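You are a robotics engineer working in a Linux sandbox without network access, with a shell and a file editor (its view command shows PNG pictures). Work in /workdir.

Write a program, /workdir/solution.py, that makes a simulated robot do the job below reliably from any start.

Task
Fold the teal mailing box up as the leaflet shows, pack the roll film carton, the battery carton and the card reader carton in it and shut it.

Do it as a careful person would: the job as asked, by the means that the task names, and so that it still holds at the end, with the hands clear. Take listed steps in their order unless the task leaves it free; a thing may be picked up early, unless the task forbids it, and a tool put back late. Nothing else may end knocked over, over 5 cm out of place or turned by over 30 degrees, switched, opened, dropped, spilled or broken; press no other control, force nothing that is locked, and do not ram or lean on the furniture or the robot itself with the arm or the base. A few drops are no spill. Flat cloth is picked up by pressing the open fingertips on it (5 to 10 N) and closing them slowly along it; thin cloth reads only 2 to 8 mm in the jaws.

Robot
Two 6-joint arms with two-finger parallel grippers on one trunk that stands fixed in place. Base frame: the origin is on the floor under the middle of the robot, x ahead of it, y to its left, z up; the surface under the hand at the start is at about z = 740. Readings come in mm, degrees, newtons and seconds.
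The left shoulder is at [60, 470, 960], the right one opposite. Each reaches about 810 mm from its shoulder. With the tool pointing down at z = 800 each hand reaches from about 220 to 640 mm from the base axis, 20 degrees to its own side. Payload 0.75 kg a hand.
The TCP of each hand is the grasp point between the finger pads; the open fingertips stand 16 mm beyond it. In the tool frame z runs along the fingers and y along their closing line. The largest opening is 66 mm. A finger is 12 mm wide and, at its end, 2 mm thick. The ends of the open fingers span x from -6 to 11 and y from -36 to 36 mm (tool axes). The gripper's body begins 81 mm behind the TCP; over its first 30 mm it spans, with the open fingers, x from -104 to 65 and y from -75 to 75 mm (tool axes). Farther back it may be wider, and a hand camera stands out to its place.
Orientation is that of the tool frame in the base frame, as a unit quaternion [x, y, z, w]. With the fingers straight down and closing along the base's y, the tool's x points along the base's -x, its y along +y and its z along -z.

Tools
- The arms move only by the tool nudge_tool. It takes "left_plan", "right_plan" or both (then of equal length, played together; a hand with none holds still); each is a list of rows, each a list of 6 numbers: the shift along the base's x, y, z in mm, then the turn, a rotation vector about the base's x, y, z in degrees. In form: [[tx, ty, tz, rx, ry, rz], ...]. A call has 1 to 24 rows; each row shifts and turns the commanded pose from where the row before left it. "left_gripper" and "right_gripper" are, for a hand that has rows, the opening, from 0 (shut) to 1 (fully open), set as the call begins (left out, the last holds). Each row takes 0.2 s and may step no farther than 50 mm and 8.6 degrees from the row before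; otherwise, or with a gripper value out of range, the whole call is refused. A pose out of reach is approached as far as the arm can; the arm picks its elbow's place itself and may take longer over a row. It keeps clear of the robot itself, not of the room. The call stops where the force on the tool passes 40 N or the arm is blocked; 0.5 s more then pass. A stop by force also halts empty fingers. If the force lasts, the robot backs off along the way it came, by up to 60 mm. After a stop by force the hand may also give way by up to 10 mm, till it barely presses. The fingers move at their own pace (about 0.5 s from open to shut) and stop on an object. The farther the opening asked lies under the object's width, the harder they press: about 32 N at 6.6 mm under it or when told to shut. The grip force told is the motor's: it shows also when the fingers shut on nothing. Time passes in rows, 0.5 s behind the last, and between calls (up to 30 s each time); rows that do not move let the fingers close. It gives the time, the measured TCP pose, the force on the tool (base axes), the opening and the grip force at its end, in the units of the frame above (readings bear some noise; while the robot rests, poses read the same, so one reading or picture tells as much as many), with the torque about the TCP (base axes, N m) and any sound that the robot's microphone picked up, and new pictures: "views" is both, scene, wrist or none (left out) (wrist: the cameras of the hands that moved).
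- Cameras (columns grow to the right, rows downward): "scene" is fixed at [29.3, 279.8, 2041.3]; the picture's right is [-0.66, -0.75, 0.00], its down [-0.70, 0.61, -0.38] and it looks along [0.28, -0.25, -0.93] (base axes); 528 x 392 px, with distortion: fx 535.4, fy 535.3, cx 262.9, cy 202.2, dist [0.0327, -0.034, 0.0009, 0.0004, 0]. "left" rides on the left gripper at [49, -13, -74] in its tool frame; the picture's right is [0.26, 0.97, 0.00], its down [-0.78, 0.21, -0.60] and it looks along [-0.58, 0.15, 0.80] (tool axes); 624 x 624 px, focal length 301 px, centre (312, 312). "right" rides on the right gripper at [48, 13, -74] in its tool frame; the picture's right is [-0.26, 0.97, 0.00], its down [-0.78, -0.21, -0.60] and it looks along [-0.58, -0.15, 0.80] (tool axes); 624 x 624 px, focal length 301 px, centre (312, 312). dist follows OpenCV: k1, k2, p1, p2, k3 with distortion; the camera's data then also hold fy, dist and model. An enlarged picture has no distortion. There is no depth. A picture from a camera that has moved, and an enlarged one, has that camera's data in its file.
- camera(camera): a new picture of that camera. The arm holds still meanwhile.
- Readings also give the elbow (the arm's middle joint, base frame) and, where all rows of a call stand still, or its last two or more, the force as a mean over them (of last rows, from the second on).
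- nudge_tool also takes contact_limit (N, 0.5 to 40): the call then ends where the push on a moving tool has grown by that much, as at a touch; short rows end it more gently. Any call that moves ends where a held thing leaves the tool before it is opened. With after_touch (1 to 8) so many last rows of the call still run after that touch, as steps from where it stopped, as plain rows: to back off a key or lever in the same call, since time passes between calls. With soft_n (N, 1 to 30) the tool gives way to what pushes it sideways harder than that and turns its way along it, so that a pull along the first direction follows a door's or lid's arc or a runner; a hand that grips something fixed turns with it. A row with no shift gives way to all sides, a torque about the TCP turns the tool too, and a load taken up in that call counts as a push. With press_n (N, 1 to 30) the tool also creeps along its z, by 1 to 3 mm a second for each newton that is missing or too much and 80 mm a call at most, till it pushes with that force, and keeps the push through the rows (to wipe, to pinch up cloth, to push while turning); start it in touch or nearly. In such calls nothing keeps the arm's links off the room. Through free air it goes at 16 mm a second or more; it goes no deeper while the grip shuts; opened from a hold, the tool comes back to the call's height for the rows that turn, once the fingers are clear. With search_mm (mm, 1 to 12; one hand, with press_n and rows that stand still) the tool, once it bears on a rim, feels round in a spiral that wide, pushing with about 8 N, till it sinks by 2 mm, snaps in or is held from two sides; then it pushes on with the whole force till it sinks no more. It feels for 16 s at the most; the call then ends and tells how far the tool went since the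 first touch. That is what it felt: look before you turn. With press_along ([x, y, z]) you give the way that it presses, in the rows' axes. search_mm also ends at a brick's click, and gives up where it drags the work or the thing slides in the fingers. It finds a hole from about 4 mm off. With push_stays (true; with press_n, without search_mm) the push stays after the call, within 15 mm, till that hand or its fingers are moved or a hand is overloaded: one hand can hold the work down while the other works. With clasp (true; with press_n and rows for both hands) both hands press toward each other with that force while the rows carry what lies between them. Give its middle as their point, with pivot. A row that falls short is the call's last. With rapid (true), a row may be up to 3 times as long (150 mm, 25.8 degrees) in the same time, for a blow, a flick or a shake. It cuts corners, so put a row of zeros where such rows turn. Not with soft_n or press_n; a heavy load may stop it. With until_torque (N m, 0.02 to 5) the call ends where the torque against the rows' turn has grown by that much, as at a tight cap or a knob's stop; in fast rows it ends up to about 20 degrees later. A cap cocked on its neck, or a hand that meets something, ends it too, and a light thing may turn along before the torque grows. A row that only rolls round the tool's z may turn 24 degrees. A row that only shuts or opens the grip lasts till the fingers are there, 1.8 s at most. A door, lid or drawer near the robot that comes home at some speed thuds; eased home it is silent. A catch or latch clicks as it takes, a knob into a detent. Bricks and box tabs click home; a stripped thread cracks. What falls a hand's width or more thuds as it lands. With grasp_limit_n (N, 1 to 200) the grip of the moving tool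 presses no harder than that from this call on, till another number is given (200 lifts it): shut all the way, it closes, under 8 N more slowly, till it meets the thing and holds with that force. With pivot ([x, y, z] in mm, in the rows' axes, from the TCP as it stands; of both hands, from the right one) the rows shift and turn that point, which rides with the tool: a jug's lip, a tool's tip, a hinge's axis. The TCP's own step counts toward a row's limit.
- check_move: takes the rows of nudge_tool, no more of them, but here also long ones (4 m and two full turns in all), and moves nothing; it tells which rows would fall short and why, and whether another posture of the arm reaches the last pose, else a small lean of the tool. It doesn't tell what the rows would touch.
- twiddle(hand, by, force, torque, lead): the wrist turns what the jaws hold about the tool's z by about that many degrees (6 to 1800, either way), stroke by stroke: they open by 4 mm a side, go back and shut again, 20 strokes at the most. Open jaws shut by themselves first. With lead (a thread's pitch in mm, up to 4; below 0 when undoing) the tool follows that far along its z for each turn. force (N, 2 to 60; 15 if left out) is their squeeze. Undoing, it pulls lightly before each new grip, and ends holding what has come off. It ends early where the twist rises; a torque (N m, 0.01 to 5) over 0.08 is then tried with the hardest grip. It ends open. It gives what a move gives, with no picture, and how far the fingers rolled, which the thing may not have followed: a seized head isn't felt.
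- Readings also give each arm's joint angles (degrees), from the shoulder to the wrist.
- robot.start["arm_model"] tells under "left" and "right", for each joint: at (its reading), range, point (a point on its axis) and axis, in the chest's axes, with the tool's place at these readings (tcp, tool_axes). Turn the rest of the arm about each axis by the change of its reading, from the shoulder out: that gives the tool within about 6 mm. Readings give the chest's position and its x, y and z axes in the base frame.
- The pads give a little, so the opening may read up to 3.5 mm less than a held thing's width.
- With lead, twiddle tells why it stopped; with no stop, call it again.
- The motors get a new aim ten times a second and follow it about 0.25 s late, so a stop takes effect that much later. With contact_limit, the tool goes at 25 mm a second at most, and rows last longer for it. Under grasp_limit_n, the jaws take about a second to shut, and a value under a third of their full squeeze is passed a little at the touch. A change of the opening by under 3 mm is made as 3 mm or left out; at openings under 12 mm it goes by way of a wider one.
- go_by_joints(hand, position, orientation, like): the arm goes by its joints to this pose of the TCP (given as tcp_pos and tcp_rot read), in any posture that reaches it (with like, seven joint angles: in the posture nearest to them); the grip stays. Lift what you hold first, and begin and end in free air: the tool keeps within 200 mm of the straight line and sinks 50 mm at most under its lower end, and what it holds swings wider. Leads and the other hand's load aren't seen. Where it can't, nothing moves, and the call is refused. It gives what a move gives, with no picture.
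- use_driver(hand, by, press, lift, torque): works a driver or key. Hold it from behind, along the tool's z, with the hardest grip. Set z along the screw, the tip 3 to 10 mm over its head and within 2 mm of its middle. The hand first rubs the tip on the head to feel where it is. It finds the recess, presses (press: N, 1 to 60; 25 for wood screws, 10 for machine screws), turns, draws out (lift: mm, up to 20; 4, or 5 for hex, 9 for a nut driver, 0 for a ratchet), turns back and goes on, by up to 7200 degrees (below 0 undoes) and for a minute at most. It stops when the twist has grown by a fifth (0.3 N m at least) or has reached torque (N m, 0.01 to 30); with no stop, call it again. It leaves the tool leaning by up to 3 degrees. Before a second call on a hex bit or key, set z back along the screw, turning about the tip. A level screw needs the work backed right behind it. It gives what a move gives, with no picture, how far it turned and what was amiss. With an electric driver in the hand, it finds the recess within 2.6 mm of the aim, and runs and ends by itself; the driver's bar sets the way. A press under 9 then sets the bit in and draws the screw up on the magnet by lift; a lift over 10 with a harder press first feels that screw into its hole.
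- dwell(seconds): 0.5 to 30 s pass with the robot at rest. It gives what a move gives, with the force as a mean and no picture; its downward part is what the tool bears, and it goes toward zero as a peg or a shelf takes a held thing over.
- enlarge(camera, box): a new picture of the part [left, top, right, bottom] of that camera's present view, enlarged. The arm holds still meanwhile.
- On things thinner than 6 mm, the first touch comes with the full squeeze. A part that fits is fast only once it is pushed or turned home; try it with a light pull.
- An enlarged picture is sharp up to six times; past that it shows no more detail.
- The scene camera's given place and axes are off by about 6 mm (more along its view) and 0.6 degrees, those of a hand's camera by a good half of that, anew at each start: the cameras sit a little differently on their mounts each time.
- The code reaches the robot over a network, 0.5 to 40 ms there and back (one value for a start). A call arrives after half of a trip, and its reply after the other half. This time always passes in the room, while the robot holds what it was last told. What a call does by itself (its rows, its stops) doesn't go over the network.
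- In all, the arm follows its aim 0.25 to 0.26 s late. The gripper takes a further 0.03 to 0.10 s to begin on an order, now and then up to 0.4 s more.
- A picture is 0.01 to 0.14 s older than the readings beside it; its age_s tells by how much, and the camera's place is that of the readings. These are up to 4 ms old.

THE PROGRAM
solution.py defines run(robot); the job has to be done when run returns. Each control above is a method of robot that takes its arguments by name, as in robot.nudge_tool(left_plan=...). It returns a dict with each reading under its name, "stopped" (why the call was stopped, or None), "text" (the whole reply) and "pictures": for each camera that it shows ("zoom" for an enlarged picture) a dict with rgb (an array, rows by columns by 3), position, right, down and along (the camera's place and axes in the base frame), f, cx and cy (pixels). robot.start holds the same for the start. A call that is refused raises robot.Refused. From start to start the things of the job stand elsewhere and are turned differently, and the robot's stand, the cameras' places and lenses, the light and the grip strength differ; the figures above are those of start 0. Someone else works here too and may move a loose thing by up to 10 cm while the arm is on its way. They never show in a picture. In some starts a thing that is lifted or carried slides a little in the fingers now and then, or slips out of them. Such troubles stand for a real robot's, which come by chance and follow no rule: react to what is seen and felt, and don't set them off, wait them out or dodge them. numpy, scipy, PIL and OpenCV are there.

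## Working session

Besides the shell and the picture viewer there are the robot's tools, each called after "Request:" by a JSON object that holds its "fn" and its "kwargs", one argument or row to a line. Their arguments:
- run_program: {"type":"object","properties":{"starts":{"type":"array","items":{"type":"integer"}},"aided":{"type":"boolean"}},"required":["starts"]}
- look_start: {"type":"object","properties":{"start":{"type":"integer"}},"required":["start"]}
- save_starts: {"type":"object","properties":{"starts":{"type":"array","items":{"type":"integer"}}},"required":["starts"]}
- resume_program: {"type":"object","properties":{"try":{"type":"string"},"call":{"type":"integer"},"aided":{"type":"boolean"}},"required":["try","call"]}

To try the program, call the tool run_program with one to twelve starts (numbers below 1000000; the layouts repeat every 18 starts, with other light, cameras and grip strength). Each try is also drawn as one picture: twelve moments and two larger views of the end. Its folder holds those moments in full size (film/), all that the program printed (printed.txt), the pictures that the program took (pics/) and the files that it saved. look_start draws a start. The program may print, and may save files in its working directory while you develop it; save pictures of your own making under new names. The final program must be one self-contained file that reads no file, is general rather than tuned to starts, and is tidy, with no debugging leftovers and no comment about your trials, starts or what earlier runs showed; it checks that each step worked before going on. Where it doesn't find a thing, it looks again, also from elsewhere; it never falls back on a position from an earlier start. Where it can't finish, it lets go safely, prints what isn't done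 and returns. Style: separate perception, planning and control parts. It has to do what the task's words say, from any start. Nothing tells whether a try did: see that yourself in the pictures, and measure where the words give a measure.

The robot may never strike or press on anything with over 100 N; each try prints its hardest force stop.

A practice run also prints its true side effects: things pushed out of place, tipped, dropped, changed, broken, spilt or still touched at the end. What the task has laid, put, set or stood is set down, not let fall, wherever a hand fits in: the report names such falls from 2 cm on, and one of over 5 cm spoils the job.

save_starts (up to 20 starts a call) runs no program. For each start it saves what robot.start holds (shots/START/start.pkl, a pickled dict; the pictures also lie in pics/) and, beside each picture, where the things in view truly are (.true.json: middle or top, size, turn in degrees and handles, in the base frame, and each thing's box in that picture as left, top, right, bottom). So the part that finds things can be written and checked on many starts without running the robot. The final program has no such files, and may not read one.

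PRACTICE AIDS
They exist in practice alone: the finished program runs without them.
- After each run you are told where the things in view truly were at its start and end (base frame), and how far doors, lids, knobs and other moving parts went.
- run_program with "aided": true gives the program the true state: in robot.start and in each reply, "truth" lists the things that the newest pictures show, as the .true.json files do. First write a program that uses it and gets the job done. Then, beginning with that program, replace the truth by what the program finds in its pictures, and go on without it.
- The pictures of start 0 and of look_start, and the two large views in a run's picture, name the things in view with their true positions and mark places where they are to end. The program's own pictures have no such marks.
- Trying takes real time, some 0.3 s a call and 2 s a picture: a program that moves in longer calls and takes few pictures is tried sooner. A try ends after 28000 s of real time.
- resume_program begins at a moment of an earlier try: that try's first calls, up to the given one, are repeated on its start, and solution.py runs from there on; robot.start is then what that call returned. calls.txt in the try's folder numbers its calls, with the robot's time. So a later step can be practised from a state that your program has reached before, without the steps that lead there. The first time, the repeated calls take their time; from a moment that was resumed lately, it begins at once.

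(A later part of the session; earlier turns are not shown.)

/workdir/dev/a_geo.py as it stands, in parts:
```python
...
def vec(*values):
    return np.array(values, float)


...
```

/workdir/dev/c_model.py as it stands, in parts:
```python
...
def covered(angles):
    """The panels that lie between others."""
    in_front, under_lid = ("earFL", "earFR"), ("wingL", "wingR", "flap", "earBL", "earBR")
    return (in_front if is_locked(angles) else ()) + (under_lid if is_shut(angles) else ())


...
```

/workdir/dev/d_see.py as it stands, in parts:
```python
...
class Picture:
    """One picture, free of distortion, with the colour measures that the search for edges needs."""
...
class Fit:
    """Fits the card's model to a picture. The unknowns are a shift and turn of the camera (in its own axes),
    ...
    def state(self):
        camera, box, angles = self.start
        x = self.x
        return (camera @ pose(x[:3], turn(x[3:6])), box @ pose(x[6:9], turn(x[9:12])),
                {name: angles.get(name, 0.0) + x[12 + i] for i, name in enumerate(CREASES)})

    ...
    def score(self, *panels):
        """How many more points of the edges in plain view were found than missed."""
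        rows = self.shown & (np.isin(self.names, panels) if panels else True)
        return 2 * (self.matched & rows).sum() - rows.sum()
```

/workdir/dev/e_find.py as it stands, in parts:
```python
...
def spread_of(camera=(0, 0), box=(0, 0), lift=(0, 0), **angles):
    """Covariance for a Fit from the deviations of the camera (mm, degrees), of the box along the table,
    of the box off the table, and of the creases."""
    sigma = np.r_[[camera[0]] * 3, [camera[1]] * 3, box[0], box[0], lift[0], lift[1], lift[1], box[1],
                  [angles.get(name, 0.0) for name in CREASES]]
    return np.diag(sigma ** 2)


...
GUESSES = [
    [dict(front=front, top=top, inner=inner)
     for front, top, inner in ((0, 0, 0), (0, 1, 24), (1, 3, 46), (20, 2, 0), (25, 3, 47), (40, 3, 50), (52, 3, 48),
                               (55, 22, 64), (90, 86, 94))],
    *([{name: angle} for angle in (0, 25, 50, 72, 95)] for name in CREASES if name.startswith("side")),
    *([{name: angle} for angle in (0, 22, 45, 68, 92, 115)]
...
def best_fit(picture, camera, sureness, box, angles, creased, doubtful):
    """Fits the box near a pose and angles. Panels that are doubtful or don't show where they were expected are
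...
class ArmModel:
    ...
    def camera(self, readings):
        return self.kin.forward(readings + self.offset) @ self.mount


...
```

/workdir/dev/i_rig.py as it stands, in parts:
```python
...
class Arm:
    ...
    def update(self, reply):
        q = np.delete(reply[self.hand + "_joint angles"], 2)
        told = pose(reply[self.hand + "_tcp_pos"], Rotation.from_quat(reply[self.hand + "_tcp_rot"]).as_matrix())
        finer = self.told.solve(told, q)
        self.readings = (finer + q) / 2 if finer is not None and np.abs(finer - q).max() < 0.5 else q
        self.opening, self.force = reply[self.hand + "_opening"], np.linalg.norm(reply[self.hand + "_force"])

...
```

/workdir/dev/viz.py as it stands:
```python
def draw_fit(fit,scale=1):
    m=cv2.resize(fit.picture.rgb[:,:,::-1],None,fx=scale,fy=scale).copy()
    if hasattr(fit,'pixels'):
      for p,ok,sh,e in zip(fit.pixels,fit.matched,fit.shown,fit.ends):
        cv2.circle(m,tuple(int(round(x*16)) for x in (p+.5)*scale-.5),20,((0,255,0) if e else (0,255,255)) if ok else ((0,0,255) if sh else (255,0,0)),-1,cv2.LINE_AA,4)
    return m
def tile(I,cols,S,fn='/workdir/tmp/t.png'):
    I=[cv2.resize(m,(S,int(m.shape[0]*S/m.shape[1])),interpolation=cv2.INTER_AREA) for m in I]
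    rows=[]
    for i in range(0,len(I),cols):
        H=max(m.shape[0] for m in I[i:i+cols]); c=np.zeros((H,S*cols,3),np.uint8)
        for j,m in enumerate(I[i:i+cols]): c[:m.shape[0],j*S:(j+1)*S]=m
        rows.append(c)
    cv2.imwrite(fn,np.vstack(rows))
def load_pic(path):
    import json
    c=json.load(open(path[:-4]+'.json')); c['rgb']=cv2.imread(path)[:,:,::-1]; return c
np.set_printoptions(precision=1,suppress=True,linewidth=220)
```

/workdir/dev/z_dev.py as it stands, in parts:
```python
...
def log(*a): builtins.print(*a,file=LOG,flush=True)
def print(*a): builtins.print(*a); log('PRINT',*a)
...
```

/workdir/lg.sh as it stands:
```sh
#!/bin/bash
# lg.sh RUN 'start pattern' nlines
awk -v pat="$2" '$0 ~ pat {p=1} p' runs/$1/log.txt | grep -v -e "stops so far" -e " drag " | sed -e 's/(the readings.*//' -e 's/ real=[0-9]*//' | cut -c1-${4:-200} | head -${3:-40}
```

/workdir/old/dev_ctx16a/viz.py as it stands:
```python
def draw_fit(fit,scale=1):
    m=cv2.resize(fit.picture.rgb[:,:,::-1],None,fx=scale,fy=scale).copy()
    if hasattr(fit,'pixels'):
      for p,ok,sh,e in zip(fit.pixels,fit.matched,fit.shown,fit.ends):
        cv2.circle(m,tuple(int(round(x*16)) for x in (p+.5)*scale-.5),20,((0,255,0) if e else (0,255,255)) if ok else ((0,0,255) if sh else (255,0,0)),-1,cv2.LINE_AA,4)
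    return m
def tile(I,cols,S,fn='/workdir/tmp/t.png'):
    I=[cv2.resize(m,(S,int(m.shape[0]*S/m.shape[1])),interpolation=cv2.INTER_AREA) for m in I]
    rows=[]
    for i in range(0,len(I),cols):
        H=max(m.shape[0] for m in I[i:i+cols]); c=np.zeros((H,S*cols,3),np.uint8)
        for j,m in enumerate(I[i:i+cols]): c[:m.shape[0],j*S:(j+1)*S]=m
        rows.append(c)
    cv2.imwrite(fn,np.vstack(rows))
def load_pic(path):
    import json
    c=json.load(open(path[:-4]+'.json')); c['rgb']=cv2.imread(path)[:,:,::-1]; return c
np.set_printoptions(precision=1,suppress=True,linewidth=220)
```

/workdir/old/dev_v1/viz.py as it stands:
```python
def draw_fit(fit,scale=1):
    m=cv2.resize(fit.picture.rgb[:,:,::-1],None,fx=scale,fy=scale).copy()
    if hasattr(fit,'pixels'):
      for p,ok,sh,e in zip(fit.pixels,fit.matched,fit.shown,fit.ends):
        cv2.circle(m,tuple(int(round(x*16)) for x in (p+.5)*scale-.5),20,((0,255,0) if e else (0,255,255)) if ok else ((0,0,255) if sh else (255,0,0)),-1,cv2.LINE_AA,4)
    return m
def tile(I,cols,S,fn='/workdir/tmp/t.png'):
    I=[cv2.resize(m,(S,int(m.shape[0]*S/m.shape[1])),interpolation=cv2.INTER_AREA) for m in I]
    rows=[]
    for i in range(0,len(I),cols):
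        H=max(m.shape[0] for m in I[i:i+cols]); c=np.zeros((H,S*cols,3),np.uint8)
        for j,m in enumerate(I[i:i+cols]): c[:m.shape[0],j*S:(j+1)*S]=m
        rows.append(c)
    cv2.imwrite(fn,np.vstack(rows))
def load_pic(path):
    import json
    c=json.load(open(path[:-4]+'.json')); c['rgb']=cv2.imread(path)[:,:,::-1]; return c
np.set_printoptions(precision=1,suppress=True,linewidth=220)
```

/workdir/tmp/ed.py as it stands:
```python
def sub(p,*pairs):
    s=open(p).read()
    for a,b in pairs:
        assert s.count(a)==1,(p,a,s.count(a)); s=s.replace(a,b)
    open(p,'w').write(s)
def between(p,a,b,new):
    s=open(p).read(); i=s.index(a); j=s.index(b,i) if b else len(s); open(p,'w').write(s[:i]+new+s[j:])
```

```bash
cd /workdir && cat > tmp/misfit.py <<'EOF'
import sys,glob,re,os
for run in sorted(sum((glob.glob('/workdir/runs/'+g) for g in sys.argv[1:]),[])):
    step=''; last={}
    for l in open(run+'/log.txt'):
        if l.startswith('=='): step=' '.join(l.split()[4:9])
        if ' fit ' in l and '|' in l:
            a,b=l.split('|'); A=dict((k,int(v)) for k,v in re.findall(r'(\w+)=(-?\d+)',a)); B=dict((k,int(v)) for k,v in re.findall(r'(\w+)=(-?\d+)',b))
            bad={k:(A.get(k,0),v) for k,v in B.items() if abs(A.get(k,0)-v)>(12 if k not in('top','inner') else 20) and last.get(k)!=(A.get(k,0)//6,v//6)}
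            last.update({k:(x//6,v//6) for k,(x,v) in bad.items()})
            if bad: print(os.path.basename(run),l.split()[0],step[:32],bad)
EOF
python3 tmp/misfit.py '070_*' '075_*' | cut -c1-130 | head -70
```

```text
070_start26 #381 lifting the right wing 2 {'wingR': (10, 30)}
075_start40 #393 folding the lid flap 1 {'flap': (-9, 54)}
075_start40 #414 lifting the lid flap 2 {'flap': (-22, 66)}
075_start40 #433 lifting the lid flap 3 {'flap': (-27, 70)}
075_start41 #322 lifting the right wing 2 {'wingR': (7, 32)}
```

```bash
cd /workdir && cat > tmp/lev.py <<'EOF'
import sys,glob,re,os,collections
S=collections.defaultdict(lambda:[0,0])
for run in sorted(sum((glob.glob('/workdir/runs/'+g) for g in sys.argv[2:]),[])):
    blocks=open(run+'/log.txt').read().split('\n==')
    for b in blocks:
        h=b.split('\n')[0]
        if ' lifting ' not in h: continue
        what=' '.join(h.split()[5:-1]); key={'right side wall':'sideR','left side wall':'sideL','inner wall':'inner','right wing':'wingR','left wing':'wingL','lid flap':'flap'}[what]
        ok='PRINT' not in b; S[key,h.split()[-1]=='1'][ok]+=1
        if sys.argv[1] in(key,'all'):
            out=[]
            for l in b.split('\n'):
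                m=re.search(r'#\d+ (shove|press|pinch|lift|back) (\w)\[(.*?)\] e\[(.*?)\] F\[(.*?)\] o([\d.]+) T ?(\S*) ?(\S*)',l)
                if m:
                    t=re.search(key+r'=(-?\d+)',l); t=t.group(1) if t else '0'
                    out.append({'shove':f"{m[2]}[{m[3]}] e[{m[4]}] o{m[6]}",'press':f"| e[{m[4]}] F[{m[5]}] o{m[6]}",'pinch':f"| o{m[6]} a{t}",'lift':f"| o{m[6]} a{t}",'back':f"| a{t}"}[m[1]])
            print(os.path.basename(run)[:3]+'/'+run.split('start')[1],h.split()[-1],'ok ' if ok else 'BAD',*out)
print({k:v for k,v in sorted(S.items())})
EOF
python3 tmp/lev.py sideR '070_*' '075_*'
```

```text
070/20 1 ok  L[103 -1 3] e[-1 -0 1] o61.3 | e[0 0 0] F[8 -5 26] o60.9 | o60.5 a0 | o20.5 a16 | a16
070/23 1 ok  L[101 -2 3] e[-3 -2 1] o61.6 | e[-0 -0 -0] F[12 -7 21] o61.6 | o60.9 a0 | o20.2 a16 | a16
070/24 1 ok  L[105 -1 4] e[1 -1 1] o61.3 | e[0 -0 1] F[7 -5 22] o61.0 | o60.5 a0 | o9.8 a15 | a15
070/25 1 ok  L[103 -1 3] e[-1 -1 1] o60.6 | e[-0 -0 1] F[8 -4 27] o60.3 | o59.7 a0 | o22.5 a15 | a14
070/26 1 BAD L[105 -1 4] e[1 -1 1] o61.2 | e[0 -0 0] F[9 -5 26] o60.5 | o60.2 a0 | o0.0 a14 | a14
070/26 2 ok  L[104 -2 4] e[-0 -1 2] o61.6 | e[1 -0 0] F[8 -2 28] o60.5 | o60.2 a14 | o38.5 a62 | a29
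070/27 1 ok  L[104 -2 4] e[0 -1 2] o61.1 | e[0 0 1] F[5 -4 28] o60.1 | o58.7 a0 | o24.4 a18 | a17
070/29 1 BAD L[102 -0 4] e[-1 0 1] o61.4 | e[-0 0 0] F[5 -2 23] o61.4 | o60.8 a0 | o0.0 a15 | a15
070/29 2 ok  L[103 -0 3] e[-1 0 1] o60.8 | e[0 0 0] F[8 -4 25] o60.5 | o60.1 a15 | o36.3 a63 | a29
070/31 1 BAD L[104 -1 4] e[0 -1 2] o61.7 | e[0 -1 1] F[5 -2 27] o60.8 | o60.4 a0 | o1.0 a15 | a15
070/31 2 ok  L[105 -0 4] e[1 -0 2] o61.3 | e[0 -1 1] F[3 -1 27] o60.1 | o60.0 a15 | o37.8 a63 | a29
070/32 1 ok  L[104 -2 4] e[1 -2 2] o61.7 | e[0 -0 1] F[5 -5 27] o60.7 | o60.1 a0 | o24.1 a16 | a16
070/33 1 ok  L[104 24 4] e[0 -0 2] o61.2 | e[0 0 0] F[6 -5 27] o60.8 | o60.5 a0 | o15.8 a13 | a13
075/36 1 ok  L[102 -0 3] e[-2 0 1] o61.3 | e[-0 -0 -0] F[9 -7 24] o61.2 | o60.8 a0 | o15.3 a12 | a12
075/38 1 BAD L[103 -3 3] e[-1 -3 1] o61.2 | e[0 0 1] F[7 -2 30] o60.5 | o60.1 a0 | o0.0 a12 | a12
075/38 2 ok  L[103 -2 4] e[-1 -2 1] o60.8 | e[0 0 1] F[8 -4 26] o60.5 | o60.5 a12 | o43.7 a64 | a32
075/40 1 ok  L[104 -0 3] e[0 -0 1] o61.2 | e[0 -0 -0] F[8 -6 25] o60.3 | o60.0 a0 | o13.6 a13 | a13
075/41 1 ok  L[104 25 3] e[-0 -0 1] o61.4 | e[-1 -1 -0] F[9 -6 25] o61.0 | o60.5 a0 | o25.1 a15 | a15
075/42 1 BAD L[104 -1 3] e[-0 -1 1] o61.2 | e[1 0 0] F[2 -1 29] o59.7 | o58.5 a0 | o0.0 a11 | a11
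075/42 2 ok  L[104 -2 4] e[0 -1 1] o61.2 | e[-0 0 -0] F[6 -4 26] o60.6 | o58.8 a11 | o48.0 a60 | a30
075/43 1 ok  L[105 -0 3] e[1 -0 1] o61.0 | e[-0 -0 0] F[6 -4 27] o60.5 | o60.1 a0 | o48.8 a47 | a18
075/44 1 BAD L[105 -2 4] e[1 -2 1] o61.2 | e[-0 -0 -0] F[8 -5 28] o60.6 | o60.3 a0 | o0.0 a14 | a14
075/44 2 ok  L[104 -2 4] e[0 -1 2] o61.5 | e[0 -0 0] F[11 -8 25] o61.1 | o60.8 a14 | o46.1 a62 | a30
075/46 1 BAD L[105 -1 4] e[1 -1 2] o61.4 | e[0 0 1] F[7 -4 28] o60.5 | o60.2 a0 | o9.3 a14 | a14
075/46 2 ok  L[104 -1 4] e[1 -0 2] o61.1 | e[1 -0 1] F[6 -2 29] o60.2 | o60.2 a14 | o47.0 a62 | a29
{('flap', False): [4, 3], ('flap', True): [1, 17], ('inner', False): [0, 1], ('inner', True): [1, 17], ('sideL', False): [0, 5], ('sideL', True): [5, 13], ('sideR', False): [0, 7], ('sideR', True): [7, 11], ('wingL', False): [0, 3], ('wingL', True): [3, 15], ('wingR', False): [0, 5], ('wingR', True): [5, 13]}
```

```bash
cd /workdir && cat > tmp/f1.py <<'EOF'
import pickle,sys,glob
exec(''.join(open(f).read() for f in sorted(glob.glob('/workdir/dev/[a-y]_*.py')))+open('dev/viz.py').read())
np.set_printoptions(precision=1,suppress=True,linewidth=200)
def load(path):
    a,pics=pickle.load(open(path,'rb')); p=dict(list(pics.values())[0]); p['rgb']=cv2.imdecode(p['rgb'],1); return Picture(p),a
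if __name__=='__main__':
  for k in(393,403):
    p,(cam,sure,box,angles,creased,doubt)=load(f'runs/075_start40/fits/{k}.pkl'); print(cam[:3,3],angles['flap'],doubt)
    fit=best_fit(p,cam,sure,box,angles,creased,doubt); _,box,an=fit.state()
    for g in(0,22,45,52,68):
        r=Fit(p,cam,box,{**an,'flap':g},spread_of(sure,(2,1),(.3,.2),**{n:15. if n=='flap' else 3. for n in creased})).run((16,8,4))
        print(g,round(r.state()[2]['flap']),r.score(),r.score('flap'),(r.shown&(r.names=='flap')).sum(),r.score('wingL','wingR'),r.score('lid'))
EOF
python3 tmp/f1.py; for s in 0 1 2 3 4 5 6 7 8 9 10 11 12 13 14 15 16 17; do python3 -c "
import json,glob,numpy as np
for f in glob.glob('/workdir/shots/$s/pics/*scene.json')[:1]:
    p=json.load(open(f))['position']; print($s,np.round(p),round(np.degrees(np.arctan2(p[1]-270,p[2]-740))),round(np.degrees(np.arctan2(p[0]-330,p[2]-740))),end=' | ')"; done; sed -n '/^def visible_edges/,/^class Fit/p' dev/d_see.py
```

```text
[ 280.4  -77.1 1704.9] 52 ('flap',)
0 -9 143 44 54 0 35
22 -9 153 44 54 0 37
45 53 111 52 54 0 -15
52 53 109 52 54 0 -15
68 53 107 52 54 0 -17
[ 280.4  -77.1 1704.9] 52 ('flap',)
0 -12 133 36 54 0 37
22 -11 139 36 54 0 37
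45 55 105 52 54 0 -17
52 55 103 50 54 0 -17
68 56 105 54 54 0 -17
0 [  29.  280. 2041.] 0 -13 | 1 [ 288.  758. 1474.] 34 -3 | 2 [  48.   45. 1736.] -13 -16 | 3 [ 206.   10. 1735.] -15 -7 | 4 [ 283.  -26. 1720.] -17 -3 | 5 [ 105.  140. 1749.] -7 -13 | 6 [  22.  214. 1724.] -3 -17 | 7 [  20.  -78. 1764.] -19 -17 | 8 [ 155.   83. 1752.] -10 -10 | 9 [ -11. -104. 2058.] -16 -15 | 10 [ -56. -571. 1862.] -37 -19 | 11 [ 230.   43. 1729.] -13 -6 | 12 [ 205.  289. 1793.] 1 -7 | 13 [ 284.  653. 1545.] 25 -3 | 14 [ 194.  108. 1760.] -9 -8 | 15 [ 181.  267. 1701.] 0 -9 | 16 [-103.  119. 2018.] -7 -19 | 17 [ 218.  -36. 1812.] -16 -6 | def visible_edges(picture, camera, box, angles):
    """The points of the card's edges in view: panel, point on the flat blank, pixel, outward normal in the picture,
    whether the card's colour ends there, and whether that is the outline of all the card. A crease counts as
    an edge only on that outline."""
    poses = {name: box @ m for name, m in panel_poses(angles).items()}
    eye, parts = camera[:3, 3], []
    for name, (points, normals, cut) in EDGES.items():
        m = poses[name]
        e = apply(inverse(m), eye)
        p = np.c_[points, np.full(len(points), CARD if e[2] > CARD / 2 else 0.0)]
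        n = np.c_[normals, np.zeros(len(points))]
        distance = np.linalg.norm(e - p, axis=1)
        rim = ((e - p) * n).sum(1) / distance * CARD * picture.f / distance
        keep = (abs(e[2] - CARD / 2) / distance > 0.13) & (name not in covered(angles))
        parts.append([a[keep] for a in (np.full(len(p), name), p, apply(m, p), n @ m[:3, :3].T,
                                        np.cross(n, EZ) @ m[:3, :3].T, rim, cut)])
    names, local, world, outward, along, rim, cut = map(np.concatenate, zip(*parts))
    pixels = picture.project(camera, world)
    tangent = picture.project(camera, world + 0.1 * along) - pixels
    normal = np.c_[tangent[:, 1], -tangent[:, 0]] / (np.linalg.norm(tangent, axis=1)[:, None] + 1e-9)
    normal *= np.sign(((picture.project(camera, world + 0.1 * outward) - pixels) * normal).sum(1))[:, None]
    depth = np.maximum(apply(inverse(camera), world)[:, 2], 1.0)
    sideways = (normal @ camera[:3, :2].T) * (depth / picture.f)[:, None]
    alone, outline = (np.isinf(first_card(poses, eye, world + gap * sideways)) for gap in (2.5, 8))
    outline &= alone
    keep = picture.holds(pixels) & (depth > 20) & (cut | outline) & (first_card(poses, eye, world) > 1 - 1.5 / depth)
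    if eye[2] > PLATE_Z:
        keep &= world[:, 0] + (eye[0] - world[:, 0]) * (PLATE_Z - world[:, 2]) / (eye[2] - world[:, 2]) > PLATE_X + 10
    return [a[keep] for a in (names, local, pixels, normal, alone | (rim > 1.5), outline)]


def astray(picture, camera, box, angles):
    """The share of the card's outline along which the picture shows no card inside or more card outside."""
    _, _, pixels, normal, _, outline = visible_edges(picture, camera, box, angles)
    if outline.sum() < 20:
        return 1.0
    pixels, normal = pixels[outline], normal[outline]
    inner, outer = (np.max([picture.sample(picture.card, pixels + gap * normal) for gap in gaps], 0) > 0.5
                    for gaps in ((-4, -8), (8,)))
    shown = picture.sample(picture.hidden, pixels - 8 * normal) == 0
    wrong = shown & ~inner | outer
    return wrong.sum() / max((shown | wrong).sum(), 40) + (gaping(picture, camera, box) if is_shut(angles) else 0)


def gaping(picture, camera, box):
    """The share of the box's top at which the picture shows something bright in place of a shut lid."""
    top = np.array(list(product(range(-72, 73, 4), range(-52, 57, 4), [58.0])))
    pixels = picture.project(camera, apply(box, top))
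    return np.mean(picture.sample(np.maximum(picture.card, picture.hidden), pixels) < 0.5)


def edge_candidates(picture, pixels, normal, ends, outline, reach, count=3):
    """Offsets along the normals (px) at which the card's face seems to end; NaN where there is none."""
    steps = np.arange(-reach - 3, reach + 4)
    line = pixels[:, None] + steps[None, :, None] * normal[:, None]
    side = np.c_[normal[:, 1], -normal[:, 0]][:, None]
    chroma, grey, tealness = (sum(picture.sample(image, line + k * side) for k in (-1.5, 0, 1.5)) / 3
                              for image in (picture.chroma, picture.grey, picture.tealness))
    blocked = (picture.sample(picture.hidden, line) > 0) | ~picture.holds(line, 1)
    fall = (chroma[:, 1:-3] - chroma[:, 3:-1]) / (np.maximum(chroma[:, :-4], 0) + 10)
    step = np.abs(grey[:, 1:-3] - grey[:, 3:-1]) / (grey[:, 2:-2] + 10)
    valid = (tealness[:, :-4] > 0.25) & ~blocked[:, 2:-2] & ~blocked[:, 4:]
    valid &= ~outline[:, None] | (picture.sample(picture.card, line[:, 2:-2] + 6 * normal[:, None]) < 0.5)
    sharp = np.where(ends[:, None], chroma[:, 1:-3] - chroma[:, 3:-1], np.abs(grey[:, 1:-3] - grey[:, 3:-1]))
    score = np.where(ends[:, None], fall / 0.16, np.where(tealness[:, 4:] > 0.25, step / 0.07, 0))
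    left, middle, right = sharp[:, :-2], sharp[:, 1:-1], sharp[:, 2:]
    peak = (middle >= left) & (middle > right) & valid[:, 1:-1] & (score[:, 1:-1] > 1)
    offset = steps[3:-3] + np.clip(0.5 * (left - right) / np.minimum(left - 2 * middle + right, -1e-6), -0.5, 0.5)
    order = np.argsort(np.where(peak, np.abs(offset), np.inf), 1)[:, :count]
    return np.take_along_axis(np.where(peak, offset, np.nan), order, 1)


def ancestors(name):
    return [] if name == "base" else [name] + ancestors(PANELS[name][0])


class Fit:
```

```bash
cd /workdir && cat dev/c_model.py | sed -n '40,105p'; cat dev/viz.py | head -18; cat > tmp/f2.py <<'EOF'
__name__='x'; exec(open('tmp/f1.py').read())
p,(cam,sure,box,angles,creased,doubt)=load('runs/075_start40/fits/393.pkl')
fit=best_fit(p,cam,sure,box,angles,creased,doubt); _,box,an=fit.state(); I=[]
for g in(0,52):
    r=Fit(p,cam,box,{**an,'flap':g},spread_of(sure,(2,1),(.3,.2),**{n:15. if n=='flap' else 3. for n in creased})).run((16,8,4)); I.append(draw_fit(r)); print({k:round(v) for k,v in r.state()[2].items()})
tile(I,2,760)
EOF
python3 tmp/f2.py
```

```text
def panel_poses(angles):
    """Where each panel's points of the flat blank have gone, in the box's frame."""
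    poses = {}
    for name, (parent, point, axis, _) in PANELS.items():
        poses[name] = poses[parent] @ turn_about(point, axis * angles.get(name, 0.0)) if parent else np.eye(4)
    return poses


LOCKED = dict(front=90.0, top=86.0, inner=94.0, sideL=89.0, sideR=89.0, earFL=90.0, earFR=90.0)
SHUT = dict(back=89.0, lid=90.0, flap=90.0, wingL=90.0, wingR=90.0)


def is_locked(angles):
    """Whether the inner wall is rolled home over the front ears."""
    return angles.get("front", 0) > 80 and angles["top"] + angles["inner"] > 165


def is_tucked(angles):
    """Whether the lid is so far down that its flap is in the box."""
    return angles.get("back", 0) > 70 and angles["back"] + angles["lid"] > 160


def is_shut(angles):
    return angles.get("back", 0) > 80 and angles["back"] + angles["lid"] > 174


def covered(angles):
    """The panels that lie between others."""
    in_front, under_lid = ("earFL", "earFR"), ("wingL", "wingR", "flap", "earBL", "earBR")
    return (in_front if is_locked(angles) else ()) + (under_lid if is_shut(angles) else ())


def inside(outline, points):
    x, y = points[..., 0, None], points[..., 1, None]
    a, b = outline, np.roll(outline, -1, 0)
    crosses = (a[:, 1] > y) != (b[:, 1] > y)
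    at = a[:, 0] + (y - a[:, 1]) * (b[:, 0] - a[:, 0]) / (b[:, 1] - a[:, 1] + 1e-9)
    return (crosses & (x < at)).sum(-1) % 2 == 1


def make_edges(spacing=4.0):
    """Points on the edges of each panel, the outward normals there, and whether the edge is cut or a crease."""
    edges = {}
    for name, (_, _, _, outline) in PANELS.items():
        points, normals = [], []
        for loop in [outline] + (SLOTS if name == "base" else []):
            for a, b in zip(loop, np.roll(loop, -1, 0)):
                length = np.linalg.norm(b - a)
                count = int((length - 2) / spacing + 0.5)
                for s in (np.arange(count) + 0.5) / max(count, 1):
                    points.append(a + (b - a) * s)
                    normals.append(vec(b[1] - a[1], a[0] - b[0]) / length)
        points, normals = np.array(points), np.array(normals)
        cut = np.ones(len(points), bool)
        for other in PANELS:
            if other != name:
                cut &= ~inside(PANELS[other][3], points + 0.6 * normals)
        edges[name] = (points, normals, cut)
    return edges


EDGES = make_edges()


def draw_fit(fit,scale=1):
    m=cv2.resize(fit.picture.rgb[:,:,::-1],None,fx=scale,fy=scale).copy()
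    if hasattr(fit,'pixels'):
      for p,ok,sh,e in zip(fit.pixels,fit.matched,fit.shown,fit.ends):
        cv2.circle(m,tuple(int(round(x*16)) for x in (p+.5)*scale-.5),20,((0,255,0) if e else (0,255,255)) if ok else ((0,0,255) if sh else (255,0,0)),-1,cv2.LINE_AA,4)
    return m
def tile(I,cols,S,fn='/workdir/tmp/t.png'):
    I=[cv2.resize(m,(S,int(m.shape[0]*S/m.shape[1])),interpolation=cv2.INTER_AREA) for m in I]
    rows=[]
    for i in range(0,len(I),cols):
        H=max(m.shape[0] for m in I[i:i+cols]); c=np.zeros((H,S*cols,3),np.uint8)
        for j,m in enumerate(I[i:i+cols]): c[:m.shape[0],j*S:(j+1)*S]=m
        rows.append(c)
    cv2.imwrite(fn,np.vstack(rows))
def load_pic(path):
    import json
    c=json.load(open(path[:-4]+'.json')); c['rgb']=cv2.imread(path)[:,:,::-1]; return c
np.set_printoptions(precision=1,suppress=True,linewidth=220)
{'front': 91, 'top': 86, 'inner': 94, 'back': 0, 'lid': 0, 'flap': -9, 'sideL': 93, 'wingL': 92, 'earFL': 90, 'earBL': 73, 'sideR': 90, 'wingR': 92, 'earFR': 90, 'earBR': 74}
{'front': 91, 'top': 86, 'inner': 94, 'back': 0, 'lid': 0, 'flap': 53, 'sideL': 92, 'wingL': 92, 'earFL': 90, 'earBL': 73, 'sideR': 90, 'wingR': 92, 'earFR': 90, 'earBR': 74}
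```

View /workdir/tmp/t.png

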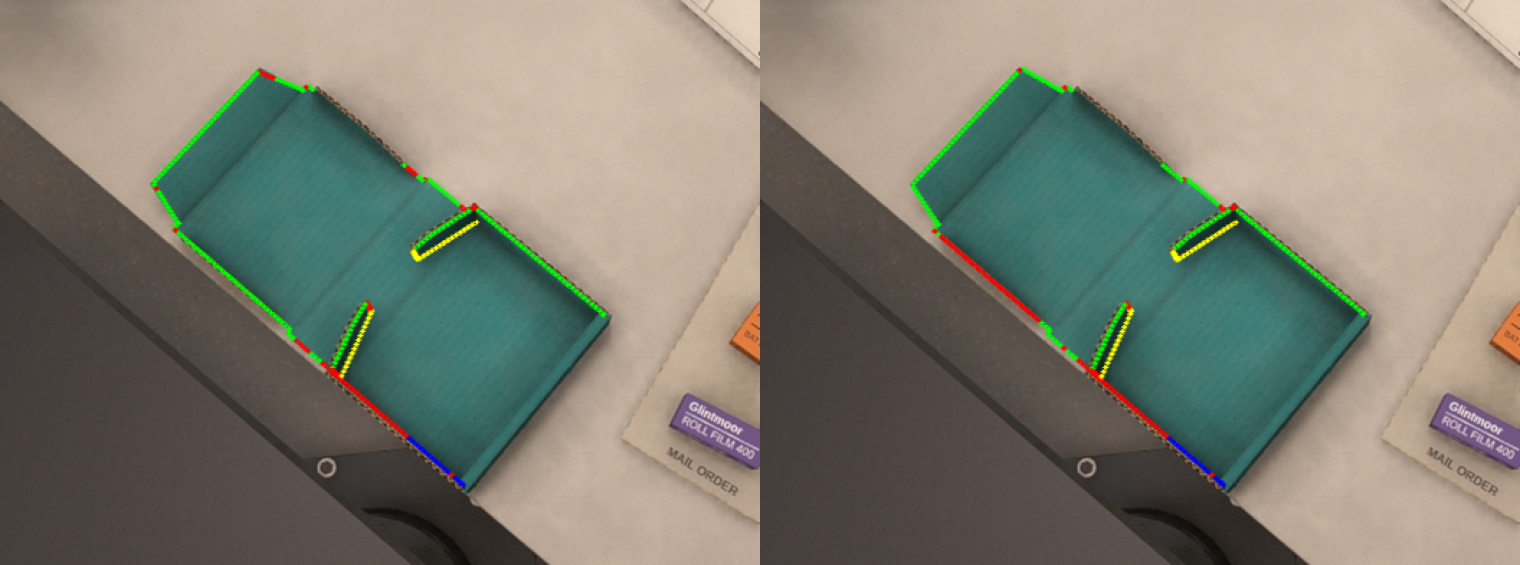

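```bash
cd /workdir && cat > tmp/e3.py <<'EOF'
exec(open('tmp/ed.py').read())
between('dev/e_find.py','def best_fit(','def nominal_mount','''def best_fit(picture, camera, sureness, box, angles, creased, doubtful):
    """Fits the box near a pose and angles. Panels that are doubtful or don't show where they were expected are
    tried at all their likely angles. Only the `creased` ones may be bent; `sureness` is that of the camera."""
    def fitted(box, angles, slack, loose, reaches):
        spread = spread_of(sureness, slack, (0.3, 0.2),
                           **{name: 15.0 if name in loose and name != "top" else 3.0 for name in creased})
        return Fit(picture, camera, box, angles, spread).run(reaches)

    def scores(fit, names):
        """The score of the whole fit and that of these panels, which can't be bent backward."""
        possible = min(fit.state()[2][name] for name in names) > -8
        return vec(fit.score(), fit.score(*names)) if possible else vec(-np.inf, -np.inf)

    def rivals(fit, guesses, names):
        _, box, angles = fit.state()
        least = np.maximum(scores(fit, names) + (6, 0), (-np.inf, 8))
        for guess in guesses:
            rival = fitted(box, {**angles, **guess}, (2, 1), names, (16, 8, 4))
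            drift = max(abs(rival.state()[2][name] - guess[name]) for name in names)
            if drift < 15 and (scores(rival, names) > least).all():
                yield rival

    fit = fitted(fitted(box, angles, (10, 4), (), (32, 16, 8)).state()[1], angles, (3, 1.5), doubtful, (16, 8, 4))
    for guesses in GUESSES:
        names = set(guesses[0])
        if names & set(doubtful) - set(covered(fit.state()[2])) or names & set(creased) and fit.score(*names) < -12:
            fit = max(rivals(fit, guesses, names), key=lambda rival: scores(rival, names).sum(), default=fit)
    return fit


''')
EOF
python3 tmp/e3.py; cat > tmp/freg.py <<'EOF'
__name__='x'; exec(open('tmp/f1.py').read())
import re,os
n=0
for run in sorted(sum((glob.glob('/workdir/runs/'+g) for g in sys.argv[1:]),[])):
    for l in open(run+'/log.txt'):
        if l.startswith('=='): step=' '.join(l.split()[4:9])
        if ' fit ' in l and '|' in l:
            k=int(l.split()[0][1:]); a,b=l.split('|'); A=dict((k,int(v)) for k,v in re.findall(r'(\w+)=(-?\d+)',a)); B=dict((k,int(v)) for k,v in re.findall(r'(\w+)=(-?\d+)',b))
            p,args=load(f'{run}/fits/{k:03d}.pkl'); an=best_fit(p,*args).state()[2]; n+=1
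            ch={c:(A.get(c,0),round(an[c]),B.get(c)) for c in an if abs(A.get(c,0)-an[c])>4}
            if ch: print(os.path.basename(run),k,step[:30],'old,new,true',ch,flush=True)
print(n,'fits')
EOF
(python3 tmp/freg.py '070_*' > tmp/r1.txt 2>&1 &  python3 tmp/freg.py '075_*' > tmp/r2.txt 2>&1; wait); cat tmp/r1.txt tmp/r2.txt | cut -c1-170
```

```text
070_start27 254 raising the front wall 1 old,new,true {'top': (3, 10, None), 'inner': (44, 37, None)}
440 fits
075_start36 53 lifting the right side wall old,new,true {'sideR': (8, 15, None)}
075_start40 393 folding the lid flap 1 old,new,true {'flap': (-9, 53, 54)}
075_start40 403 folding the lid flap 2 old,new,true {'flap': (-12, 55, 56)}
075_start40 414 lifting the lid flap 2 old,new,true {'flap': (-22, 65, 66)}
075_start40 433 lifting the lid flap 3 old,new,true {'flap': (-27, 69, 70)}
075_start44 66 lifting the right side wall old,new,true {'sideR': (-3, 29, None)}
075_start46 59 lifting the right side wall old,new,true {'sideR': (9, 26, None)}
353 fits
```

```bash
cd /workdir && cat tmp/locks.py; grep -c "locking the inner" runs/07[0-5]_*/log.txt 2>/dev/null | tr '\n' ' '; ./lg.sh 075_start44 "squaring the right back ear" 9 | cut -c1-200; sed -n '/^def touching/,/^PACKING/p' dev/h_plan.py
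```

```text
import re,sys,glob
for d in sorted(sum([glob.glob('/workdir/runs/'+p) for p in sys.argv[1:]],[])):
    try: L=open(d+'/log.txt').read().split('\n== ')
    except OSError: continue
    for b in L:
        if 'locking the inner' not in b.split('\n')[0]: continue
        ls=b.split('\n'); g=lambda l,k:(re.search(k+r'=(-?\d+)',l) or [0,'-'])[1]
        tip=[l for l in ls if re.match(r'\s+#\d+ tip',l)]; ep=[l for l in ls if 'grip+press+ease' in l or re.match(r'\s+#\d+ (ear|grip|press\+|ease)',l)]
        pre=[l for l in ls if re.match(r'\s+#\d+ press',l)]; rl=[l for l in ls if 'roll_front' in l or ' roll ' in l]
        if not tip: continue
        f=lambda l:'f%s t%s i%s e%s/%s s%s/%s'%tuple(g(l,k) for k in('front','top','inner','earFL','earFR','sideL','sideR'))
        pos=lambda l:re.search(r'[LR]\[(.*?)\] e\[(.*?)\]',l).group(1,2)
        last=[l for l in ls if 'press_harder' in l]
        print(d.split('/')[-1][:11].ljust(11),ls[0].split()[0],'f%s i%s'%(g(pre[0],'front'),g(pre[0],'inner')),'| tip',*pos(tip[-1]),f(tip[-1]),'| trap',f(last[1]) if len(last)>1 else '','| roll',f(rl[0]) if rl else '','OK' if 'click' in b else 'fail')
runs/070_start20/log.txt:2 runs/070_start23/log.txt:2 runs/070_start24/log.txt:2 runs/070_start25/log.txt:2 runs/070_start26/log.txt:2 runs/070_start27/log.txt:2 runs/070_start29/log.txt:2 runs/070_start31/log.txt:2 runs/070_start32/log.txt:12 runs/070_start33/log.txt:2 runs/071_start32/log.txt:2 runs/072_start32/log.txt:2 runs/073_start31/log.txt:0 runs/075_start36/log.txt:2 runs/075_start38/log.txt:4 runs/075_start40/log.txt:2 runs/075_start41/log.txt:2 runs/075_start42/log.txt:2 runs/075_start43/log.txt:2 runs/075_start44/log.txt:2 runs/075_start46/log.txt:2 == #402 t=882 squaring the right back ear 1
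  worth 3.5
  #405 press R[-37 6 6] e[-2 1 1] F[0 1 20] o0.0 T 336 43 0 front=90 inner=97 earBL=75 earFL=90 sideL=89 earBR=72 earFR=90 sideR=89 top=82
  #406 press_harder R[-38 6 6] e[-2 1 1] F[3 6 29] o0.0 T 336 43 0 front=90 inner=97 earBL=75 earFL=90 sideL=89 earBR=72 earFR=90 sideR=89 top=82
  #408 !! stopped in row 14 (right hand): the force on the tool passed its limit at 40 N 
  #408 fold L[69 21 23] e[-7 -1 4] F[3 -3 -0] o0.0 T 349 37 -5 front=90 inner=97 earBL=75 earFL=90 sideL=89 earBR=152 earFR=90 wingR=91 sideR=89 top=82
PRINT While squaring the right back ear: a move was cut short: stopped in row 14 (right hand): the force on the tool passed its limit at 40 N 
  #413 fit 0.83 as 0.02 box [358.5  23.7] -7.6 front=87 top=91 inner=89 flap=51 sideL=89 wingL=90 earFL=90 earBL=75 sideR=89 wingR=92 earFR=90 earBR=73 | T 363 24 -8 wingL=91 flap=52 wingR=91
== #413 t=919 sliding the box 0 (array([330.,  43.]), 0)
def touching(axes, point, normal, depth):
    """The tool pose in which the shut fingers, `depth` mm behind their end, push on a point along a normal."""
    section = finger_section(0, depth)
    middle = section.mean(0)
    return placed(point - normal * ((section - middle) @ axes.T @ normal).max(), axes, middle)


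def natural_axes(arm, box, point, leans, rolls=(90, -90, 0, 180), swings=(0, 25)):
    """Tool axes, in the box's frame, that suit an arm at a point of the box, each with its lean."""
    for swing, lean, roll in product(swings, leans, rolls):
        if lean or not swing:
            yield box[:3, :3].T @ leaning(bearing(arm, apply(box, point)) + swing * arm.kin.sign, lean, roll), lean


def ear_pushes(arm, box, angles, name):
    """Strokes that swing an ear round its crease, far enough to stay, and let it come back. They push low and
    far out on the ear, since a push elsewhere tips the side wall instead. Once the side wall is held, the ear is
    pressed flat on it: it has to stay square, or the back wall would jam under it."""
    frame = crease_frame(angles, name)
    upward = np.sign(PANELS[name][3][0, 0] * PANELS[name][2][0])
    first, deepest, squeeze = (angles[name], 174, 11) if is_locked(angles) else (angles[name], 145, 0)
    for axes, _ in natural_axes(arm, box, on_arc(frame, 0, 0, 110 * upward), (10, 20, 30, 40), range(0, 360, 45),
                                (-50, -25, 0, 25, 50, 75)):
        def at(angle, lift=-CARD / 2, force=0.0):
            normal = unit(normal_at(frame, angle) * (1, 1, 0))
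            point = on_arc(frame, angle, np.interp(angle, (30, 90), (55, 44)), 109 * upward)
            return Mark(touching(axes, point + lift * normal, normal, 6), force * normal, 80)

        def at_upper_edge(angle):
            upper = apply(inverse(frame @ pose(rotation=turn(EX * angle))) @ at(angle).tool, finger_section(0, 34))
            return upper[:, 1].min(), upper[:, 2].max()

        lever, overhang = at_upper_edge(first)
        if (lever > 38 or first > 45) and overhang < 30:
            yield Stroke(0, max(52 - lever, 0) / 2 * (first < 45) + max(overhang - 15, 0) / 2
                         + max(at_upper_edge(deepest)[1], 0) * squeeze / 20, moves=[name],
                         fold=[at(first, -max(overhang, 0) - 13)] + [at(a) for a in np.linspace(first, deepest, 11)]
                         + [at(deepest, force=squeeze)] * 2 * (squeeze > 0),
                         ease=[at(a) for a in np.arange(deepest - 25, 0.59 * deepest - 50, -22)])


def side_pushes(arm, box, angles, name, deepest=102):
    """Strokes that push a side wall upright by its upper edge and let it come back."""
    frame = crease_frame(angles, name)
    inward = -frame[:3, 1]
    for axes, lean in natural_axes(arm, box, on_arc(frame, 90, 53), (0, 10, 20, 30, 40), range(0, 360, 45),
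                                   (0, 25, 50)):
        def at(angle, lift=-CARD / 2):
            return Mark(touching(axes, on_arc(frame, angle, 53) + lift * inward, inward, 22), speed=80)

        overhang = max(0.0, -axes[:, 2] @ inward)
        yield Stroke(0, lean / 10 + 30 * overhang,
                     fold=[at(angles[name], -14), at(angles[name]), at(80), at(deepest)], ease=[at(60)])


def ear_presses(angles, name):
    """Strokes that pinch an ear and press it down on the base, which stands its side wall upright."""
    side = PANELS[name][0]
    x, y = np.sign(PANELS[name][3][0])

    def spot(angle):
        return apply(panel_poses({**angles, side: angle})[name], (x * 120, y * 116, CARD / 2))

    across = unit(panel_poses({**angles, side: 85})[name][:3, 2] * (1, 1, 0))
    across *= np.sign(across[1])
    for lean, tilt, flip in product((0, 14, -14, 28, -28), (0, 10), (1, -1)):
        along = np.cross(across, EZ)
        axes = turn(along * -tilt) @ turn(across * lean) @ np.stack([-flip * along, flip * across, -EZ], 1)
        start = spot(angles[side])
        yield Stroke(38, abs(lean) / 14 + tilt / 5,
                     grip=[Mark(placed(start + 28 * EZ, axes)), Mark(placed(start, axes), speed=80)]
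                     + [Mark(placed(start, axes), opening=0)] * 3,
                     press=[Mark(placed(spot(a), axes), -force * EZ, 60) for a, force in ((82, 6), (93, 11), (93, 11))],
                     ease=[Mark(placed(spot(86), axes), speed=60), Mark(placed(spot(86), axes), opening=26)])


PACKING = {"roll film": (0, 40.5, 0), "battery": (-31, -14, 90), "card reader": (31, -16, 90)}  # x, y, yaw
```

```bash
cd /workdir && ./lg.sh 075_start38 "locking the inner wall 1" 40 | cut -c1-175; sed -n '/^def rolls/,/^def strip_presses/p' dev/h_plan.py
```

```text
== #276 t=644 locking the inner wall 1
  worth 5.6
  #279 press L[0 29 4] e[0 -1 1] F[-3 4 21] o0.0 T 313 115 -7 front=25 inner=43 earBL=73 earFL=70 sideL=64 earBR=73 earFR=73 sideR=69
  #280 press_harder L[0 29 4] e[0 -1 1] F[3 3 30] o0.0 T 313 115 -7 front=25 inner=43 earBL=73 earFL=70 sideL=64 earBR=73 earFR=73 sideR=69
  #282 tip R[50 -131 66] e[4 3 9] F[-5 -10 1] o23.8 T 313 115 -7 front=37 inner=57 earBL=73 earFL=70 sideL=64 earBR=73 earFR=73 sideR=69 top=3
  #283 tip R[49 -109 78] e[3 1 7] F[-4 -13 2] o43.7 T 313 115 -7 front=54 inner=65 earBL=72 earFL=70 sideL=64 earBR=73 earFR=73 sideR=69 top=5
  #284 tip R[49 -69 69] e[2 2 13] F[6 13 5] o65.1 T 313 115 -7 front=79 inner=75 earBL=72 earFL=97 sideL=64 earBR=73 earFR=95 sideR=66 top=7
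  #285 roll_front R[49 -70 69] e[3 2 13] F[5 12 5] o65.1 T 313 115 -7 front=79 inner=75 earBL=72 earFL=96 sideL=64 earBR=73 earFR=94 sideR=66 top=7
  #288 grip+press L[-55 81 51] e[4 -1 0] F[2 -1 4] o37.8 T 313 115 -7 front=78 inner=76 earBL=72 earFL=96 sideL=65 earBR=73 earFR=94 sideR=67 top=7
  #289 grip+press L[-56 82 50] e[3 -1 -0] F[1 0 4] o2.7 T 313 114 -7 front=78 inner=76 earBL=73 earFL=96 sideL=66 earBR=73 earFR=94 sideR=67 top=7
  #290 grip+press L[-38 82 32] e[2 -0 -1] F[-4 3 10] o2.0 T 313 114 -7 front=78 inner=76 earBL=72 earFL=89 sideL=90 earBR=73 earFR=94 sideR=67 top=7
  #291 square R[49 -58 62] e[3 1 5] F[-5 -10 6] o65.1 T 313 114 -7 front=88 inner=76 earBL=72 earFL=90 sideL=90 earBR=73 earFR=111 sideR=69 top=7
  #292 freeze R[49 -59 62] e[-0 -1 1] F[-3 -6 0] o64.7 T 313 114 -7 front=87 inner=76 earBL=72 earFL=90 sideL=91 earBR=73 earFR=110 sideR=69 top=7
  #293 ease L[-40 82 37] e[3 -1 -1] F[7 -6 -2] o2.0 T 311 115 -6/2 front=88 inner=76 earBL=73 earFL=89 sideL=89 earBR=73 earFR=110 sideR=69 top=7
  #294 ease L[-40 82 38] e[3 -0 -0] F[2 -2 0] o25.7 T 313 116 -6 front=86 inner=76 earBL=73 earFL=88 sideL=76 earBR=73 earFR=106 sideR=69 top=7
  #298 grip+press L[57 80 51] e[2 -2 2] F[2 -2 5] o37.8 T 313 116 -6 front=85 inner=76 earBL=73 earFL=88 earBR=73 earFR=105 sideR=69 top=7
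  #299 grip+press L[58 81 50] e[2 -1 1] F[-2 1 4] o2.3 T 313 115 -7 front=86 inner=76 earBL=73 earFL=89 earBR=73 earFR=104 sideR=71 top=7
  #300 grip+press L[42 81 35] e[3 -1 2] F[4 -1 21] o2.0 T 313 115 -7 front=86 inner=76 earBL=73 earFL=88 earBR=74 earFR=90 sideR=92 top=7
  #301 level R[50 -58 58] e[4 1 7] F[3 3 11] o65.1 T 313 115 -7 front=86 inner=83 earBL=73 earFL=88 earBR=74 earFR=90 sideR=92 top=6
  #302 freeze R[50 -59 58] e[-0 -1 -0] F[1 2 0] o64.7 T 313 115 -7 front=86 inner=84 earBL=73 earFL=88 earBR=74 earFR=90 sideR=92 top=6
  #303 ease L[42 81 36] e[-1 -0 -2] F[-2 -2 -8] o2.0 T 313 115 -7 front=86 inner=84 earBL=73 earFL=88 earBR=73 earFR=90 sideR=92 top=7
  #304 ease L[42 81 36] e[-1 -0 -2] F[-0 -0 0] o25.7 T 313 115 -7 front=86 inner=84 earBL=73 earFL=88 earBR=73 earFR=88 sideR=77 top=7
  #308 press L[1 99 4] e[1 -1 1] F[4 -0 19] o0.0 T 313 115 -7 front=85 inner=83 earBL=73 earFL=88 earBR=73 earFR=88 sideR=77 top=7
  #309 press_harder L[2 99 4] e[2 -1 1] F[5 -2 26] o0.0 T 313 115 -7 front=85 inner=83 earBL=73 earFL=88 earBR=73 earFR=88 sideR=77 top=7
  #310 roll_front R[51 -55 55] e[5 1 6] F[-3 -11 6] o64.7 T 313 115 -7 front=89 inner=83 earBL=73 earFL=94 earBR=73 earFR=94 sideR=77 top=7
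  #311 roll_front R[51 -51 51] e[5 4 15] F[-3 -4 15] o64.4 T 313 115 -7 front=92 inner=83 earBL=73 earFL=99 earBR=73 earFR=99 sideR=78 top=8
  #312 roll_front R[51 -48 49] e[4 8 25] F[-5 -9 18] o55.4 T 313 115 -7 front=92 inner=87 earBL=73 earFL=98 earBR=73 earFR=98 sideR=79 top=8
  #313 roll_front R[50 -48 49] e[4 9 31] F[-7 -14 21] o48.8 T 313 115 -7 front=91 inner=95 earBL=73 earFL=97 earBR=73 earFR=97 sideR=80 top=3
  #314 lean_on L[0 100 4] e[0 -0 1] F[-0 1 -1] o0.0 T 313 115 -7 front=91 inner=98 earBL=73 earFL=96 earBR=73 earFR=96 sideR=81 top=3
  #315 press_harder L[0 100 4] e[0 -0 1] F[2 -2 23] o0.0 T 313 115 -7 front=91 inner=101 earBL=73 earFL=95 earBR=73 earFR=95 sideR=81 top=3
  #316 back R[48 -101 105] e[2 0 3] F[6 13 -2] o64.4 T 313 115 -7 front=51 inner=54 earBL=73 earBR=73 earFR=73 sideR=71
PRINT While locking the inner wall: an ear is in the inner wall's way
  #319 fit 0.90 as 0.05 box [319.  114.2] -6.7 front=51 top=3 inner=52 sideL=72 earFL=76 earBL=73 sideR=71 earFR=74 earBR=74 | T 313 116 -7 earBL=73 earBR=73
== #319 t=720 locking the inner wall 2
  worth -0.1
  #322 press L[2 24 4] e[0 -1 0] F[4 -3 22] o0.0 T 313 116 -7 front=51 inner=54 earBL=73 earFL=73 sideL=71 earBR=73 earFR=73 sideR=71
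  #323 press_harder L[2 24 4] e[0 -1 1] F[4 -2 26] o0.0 T 313 116 -7 front=51 inner=54 earBL=73 earFL=73 sideL=71 earBR=73 earFR=73 sideR=71
  #325 tip R[47 -104 80] e[0 1 8] F[-5 -12 0] o24.2 T 313 116 -7 front=59 inner=54 earBL=73 earFL=76 sideL=69 earBR=73 earFR=76 sideR=69
  #326 tip R[47 -90 78] e[0 0 6] F[-5 -12 1] o44.1 T 313 116 -7 front=72 inner=60 earBL=73 earFL=82 sideL=67 earBR=73 earFR=82 sideR=67 top=2
  #327 tip R[47 -70 67] e[1 2 11] F[3 11 4] o64.4 T 313 116 -7 front=86 inner=70 earBL=73 earFL=99 sideL=68 earBR=73 earFR=99 sideR=68 top=4
def rolls(angles, along):
    """Strokes in which one finger stands the front wall up and tips the inner wall over the ears (`tip`), and later
    rolls it down while the other finger comes down outside the front wall, till the two pinch the walls together.
    The tipping ends with a step back: a front wall that leans in would be in the way of the side walls. Once a side
    wall is upright, the front wall is pushed against it (`square`) and the inner wall is laid level (`level`)."""
    low, end = (on_inner_wall(*(angles[name] for name in FRONT), radius)[0] for radius in (22, 55))
    first, radius = np.degrees(np.arctan2(low[2], -71.5 - low[1])), np.hypot(low[2], 71.5 + low[1])
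    for lean, tilt in product((0, 12, -12, 24, -24), (15, 24)):
        def at(y, z, push=(0, 0), opening=64, slant=1.0):
            axes = turn(EX * (4 + (tilt - 4) * slant)) @ turn(EY * lean * slant) @ np.diag([-1.0, 1, -1])
            return Mark(placed((along, y, z), axes, lowest_tip(axes, max(opening, 9))), (0, *push), 70, opening)

        def inside(y, z, opening, push=(0, 0)):
            return at(y, z, push, opening, opening / 64)

        arc = [at(-71.5 - r * cosd(a), 1.5 + r * sind(a), (4 * sind(a), 4 * cosd(a)), opening)
               for a, r, opening in zip(np.linspace(min(first, 110), 119, 7), np.linspace(max(radius, 70), 77, 7),
                                        (24, 24, 44, 44, 64, 64, 64))]
        yield Stroke(24, abs(lean) / 12 + (tilt > 20), shared=["tip"],
                     tip=[at(min(low[1], end[1]) - 16, max(low[2], 30), opening=24), *arc,
                          at(-33, 65, (0, -5)), at(-41, 64, (-2, -5))],
                     square=[at(-40, 65, (0, -6)), at(-28, 65, (0, -6))],
                     level=[at(-28, 59, (0, -7))],
                     roll=[at(-25, 57, (1, -6)), at(-24, 44, (0, -7)), inside(-29, 31, 54, (-2, -6)),
                           inside(-36, 22, 42, (-2, -4))],
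                     pinch=[inside(-47, 20, 29)] * 2 + [inside(-63, 20, 0)] * 3,
                     ease=[inside(-48, 20, 40), inside(-42, 45, 50), inside(-40, 80, 50)],
                     undo=[inside(-36, 22, 42), inside(-26, 33, 56), at(-22, 48)],
                     back=[at(-26, 68), at(-45, 95), at(-70, 110)])


def strip_presses(places=(-66, 66, -55, 55), across=-68, force=17):
```

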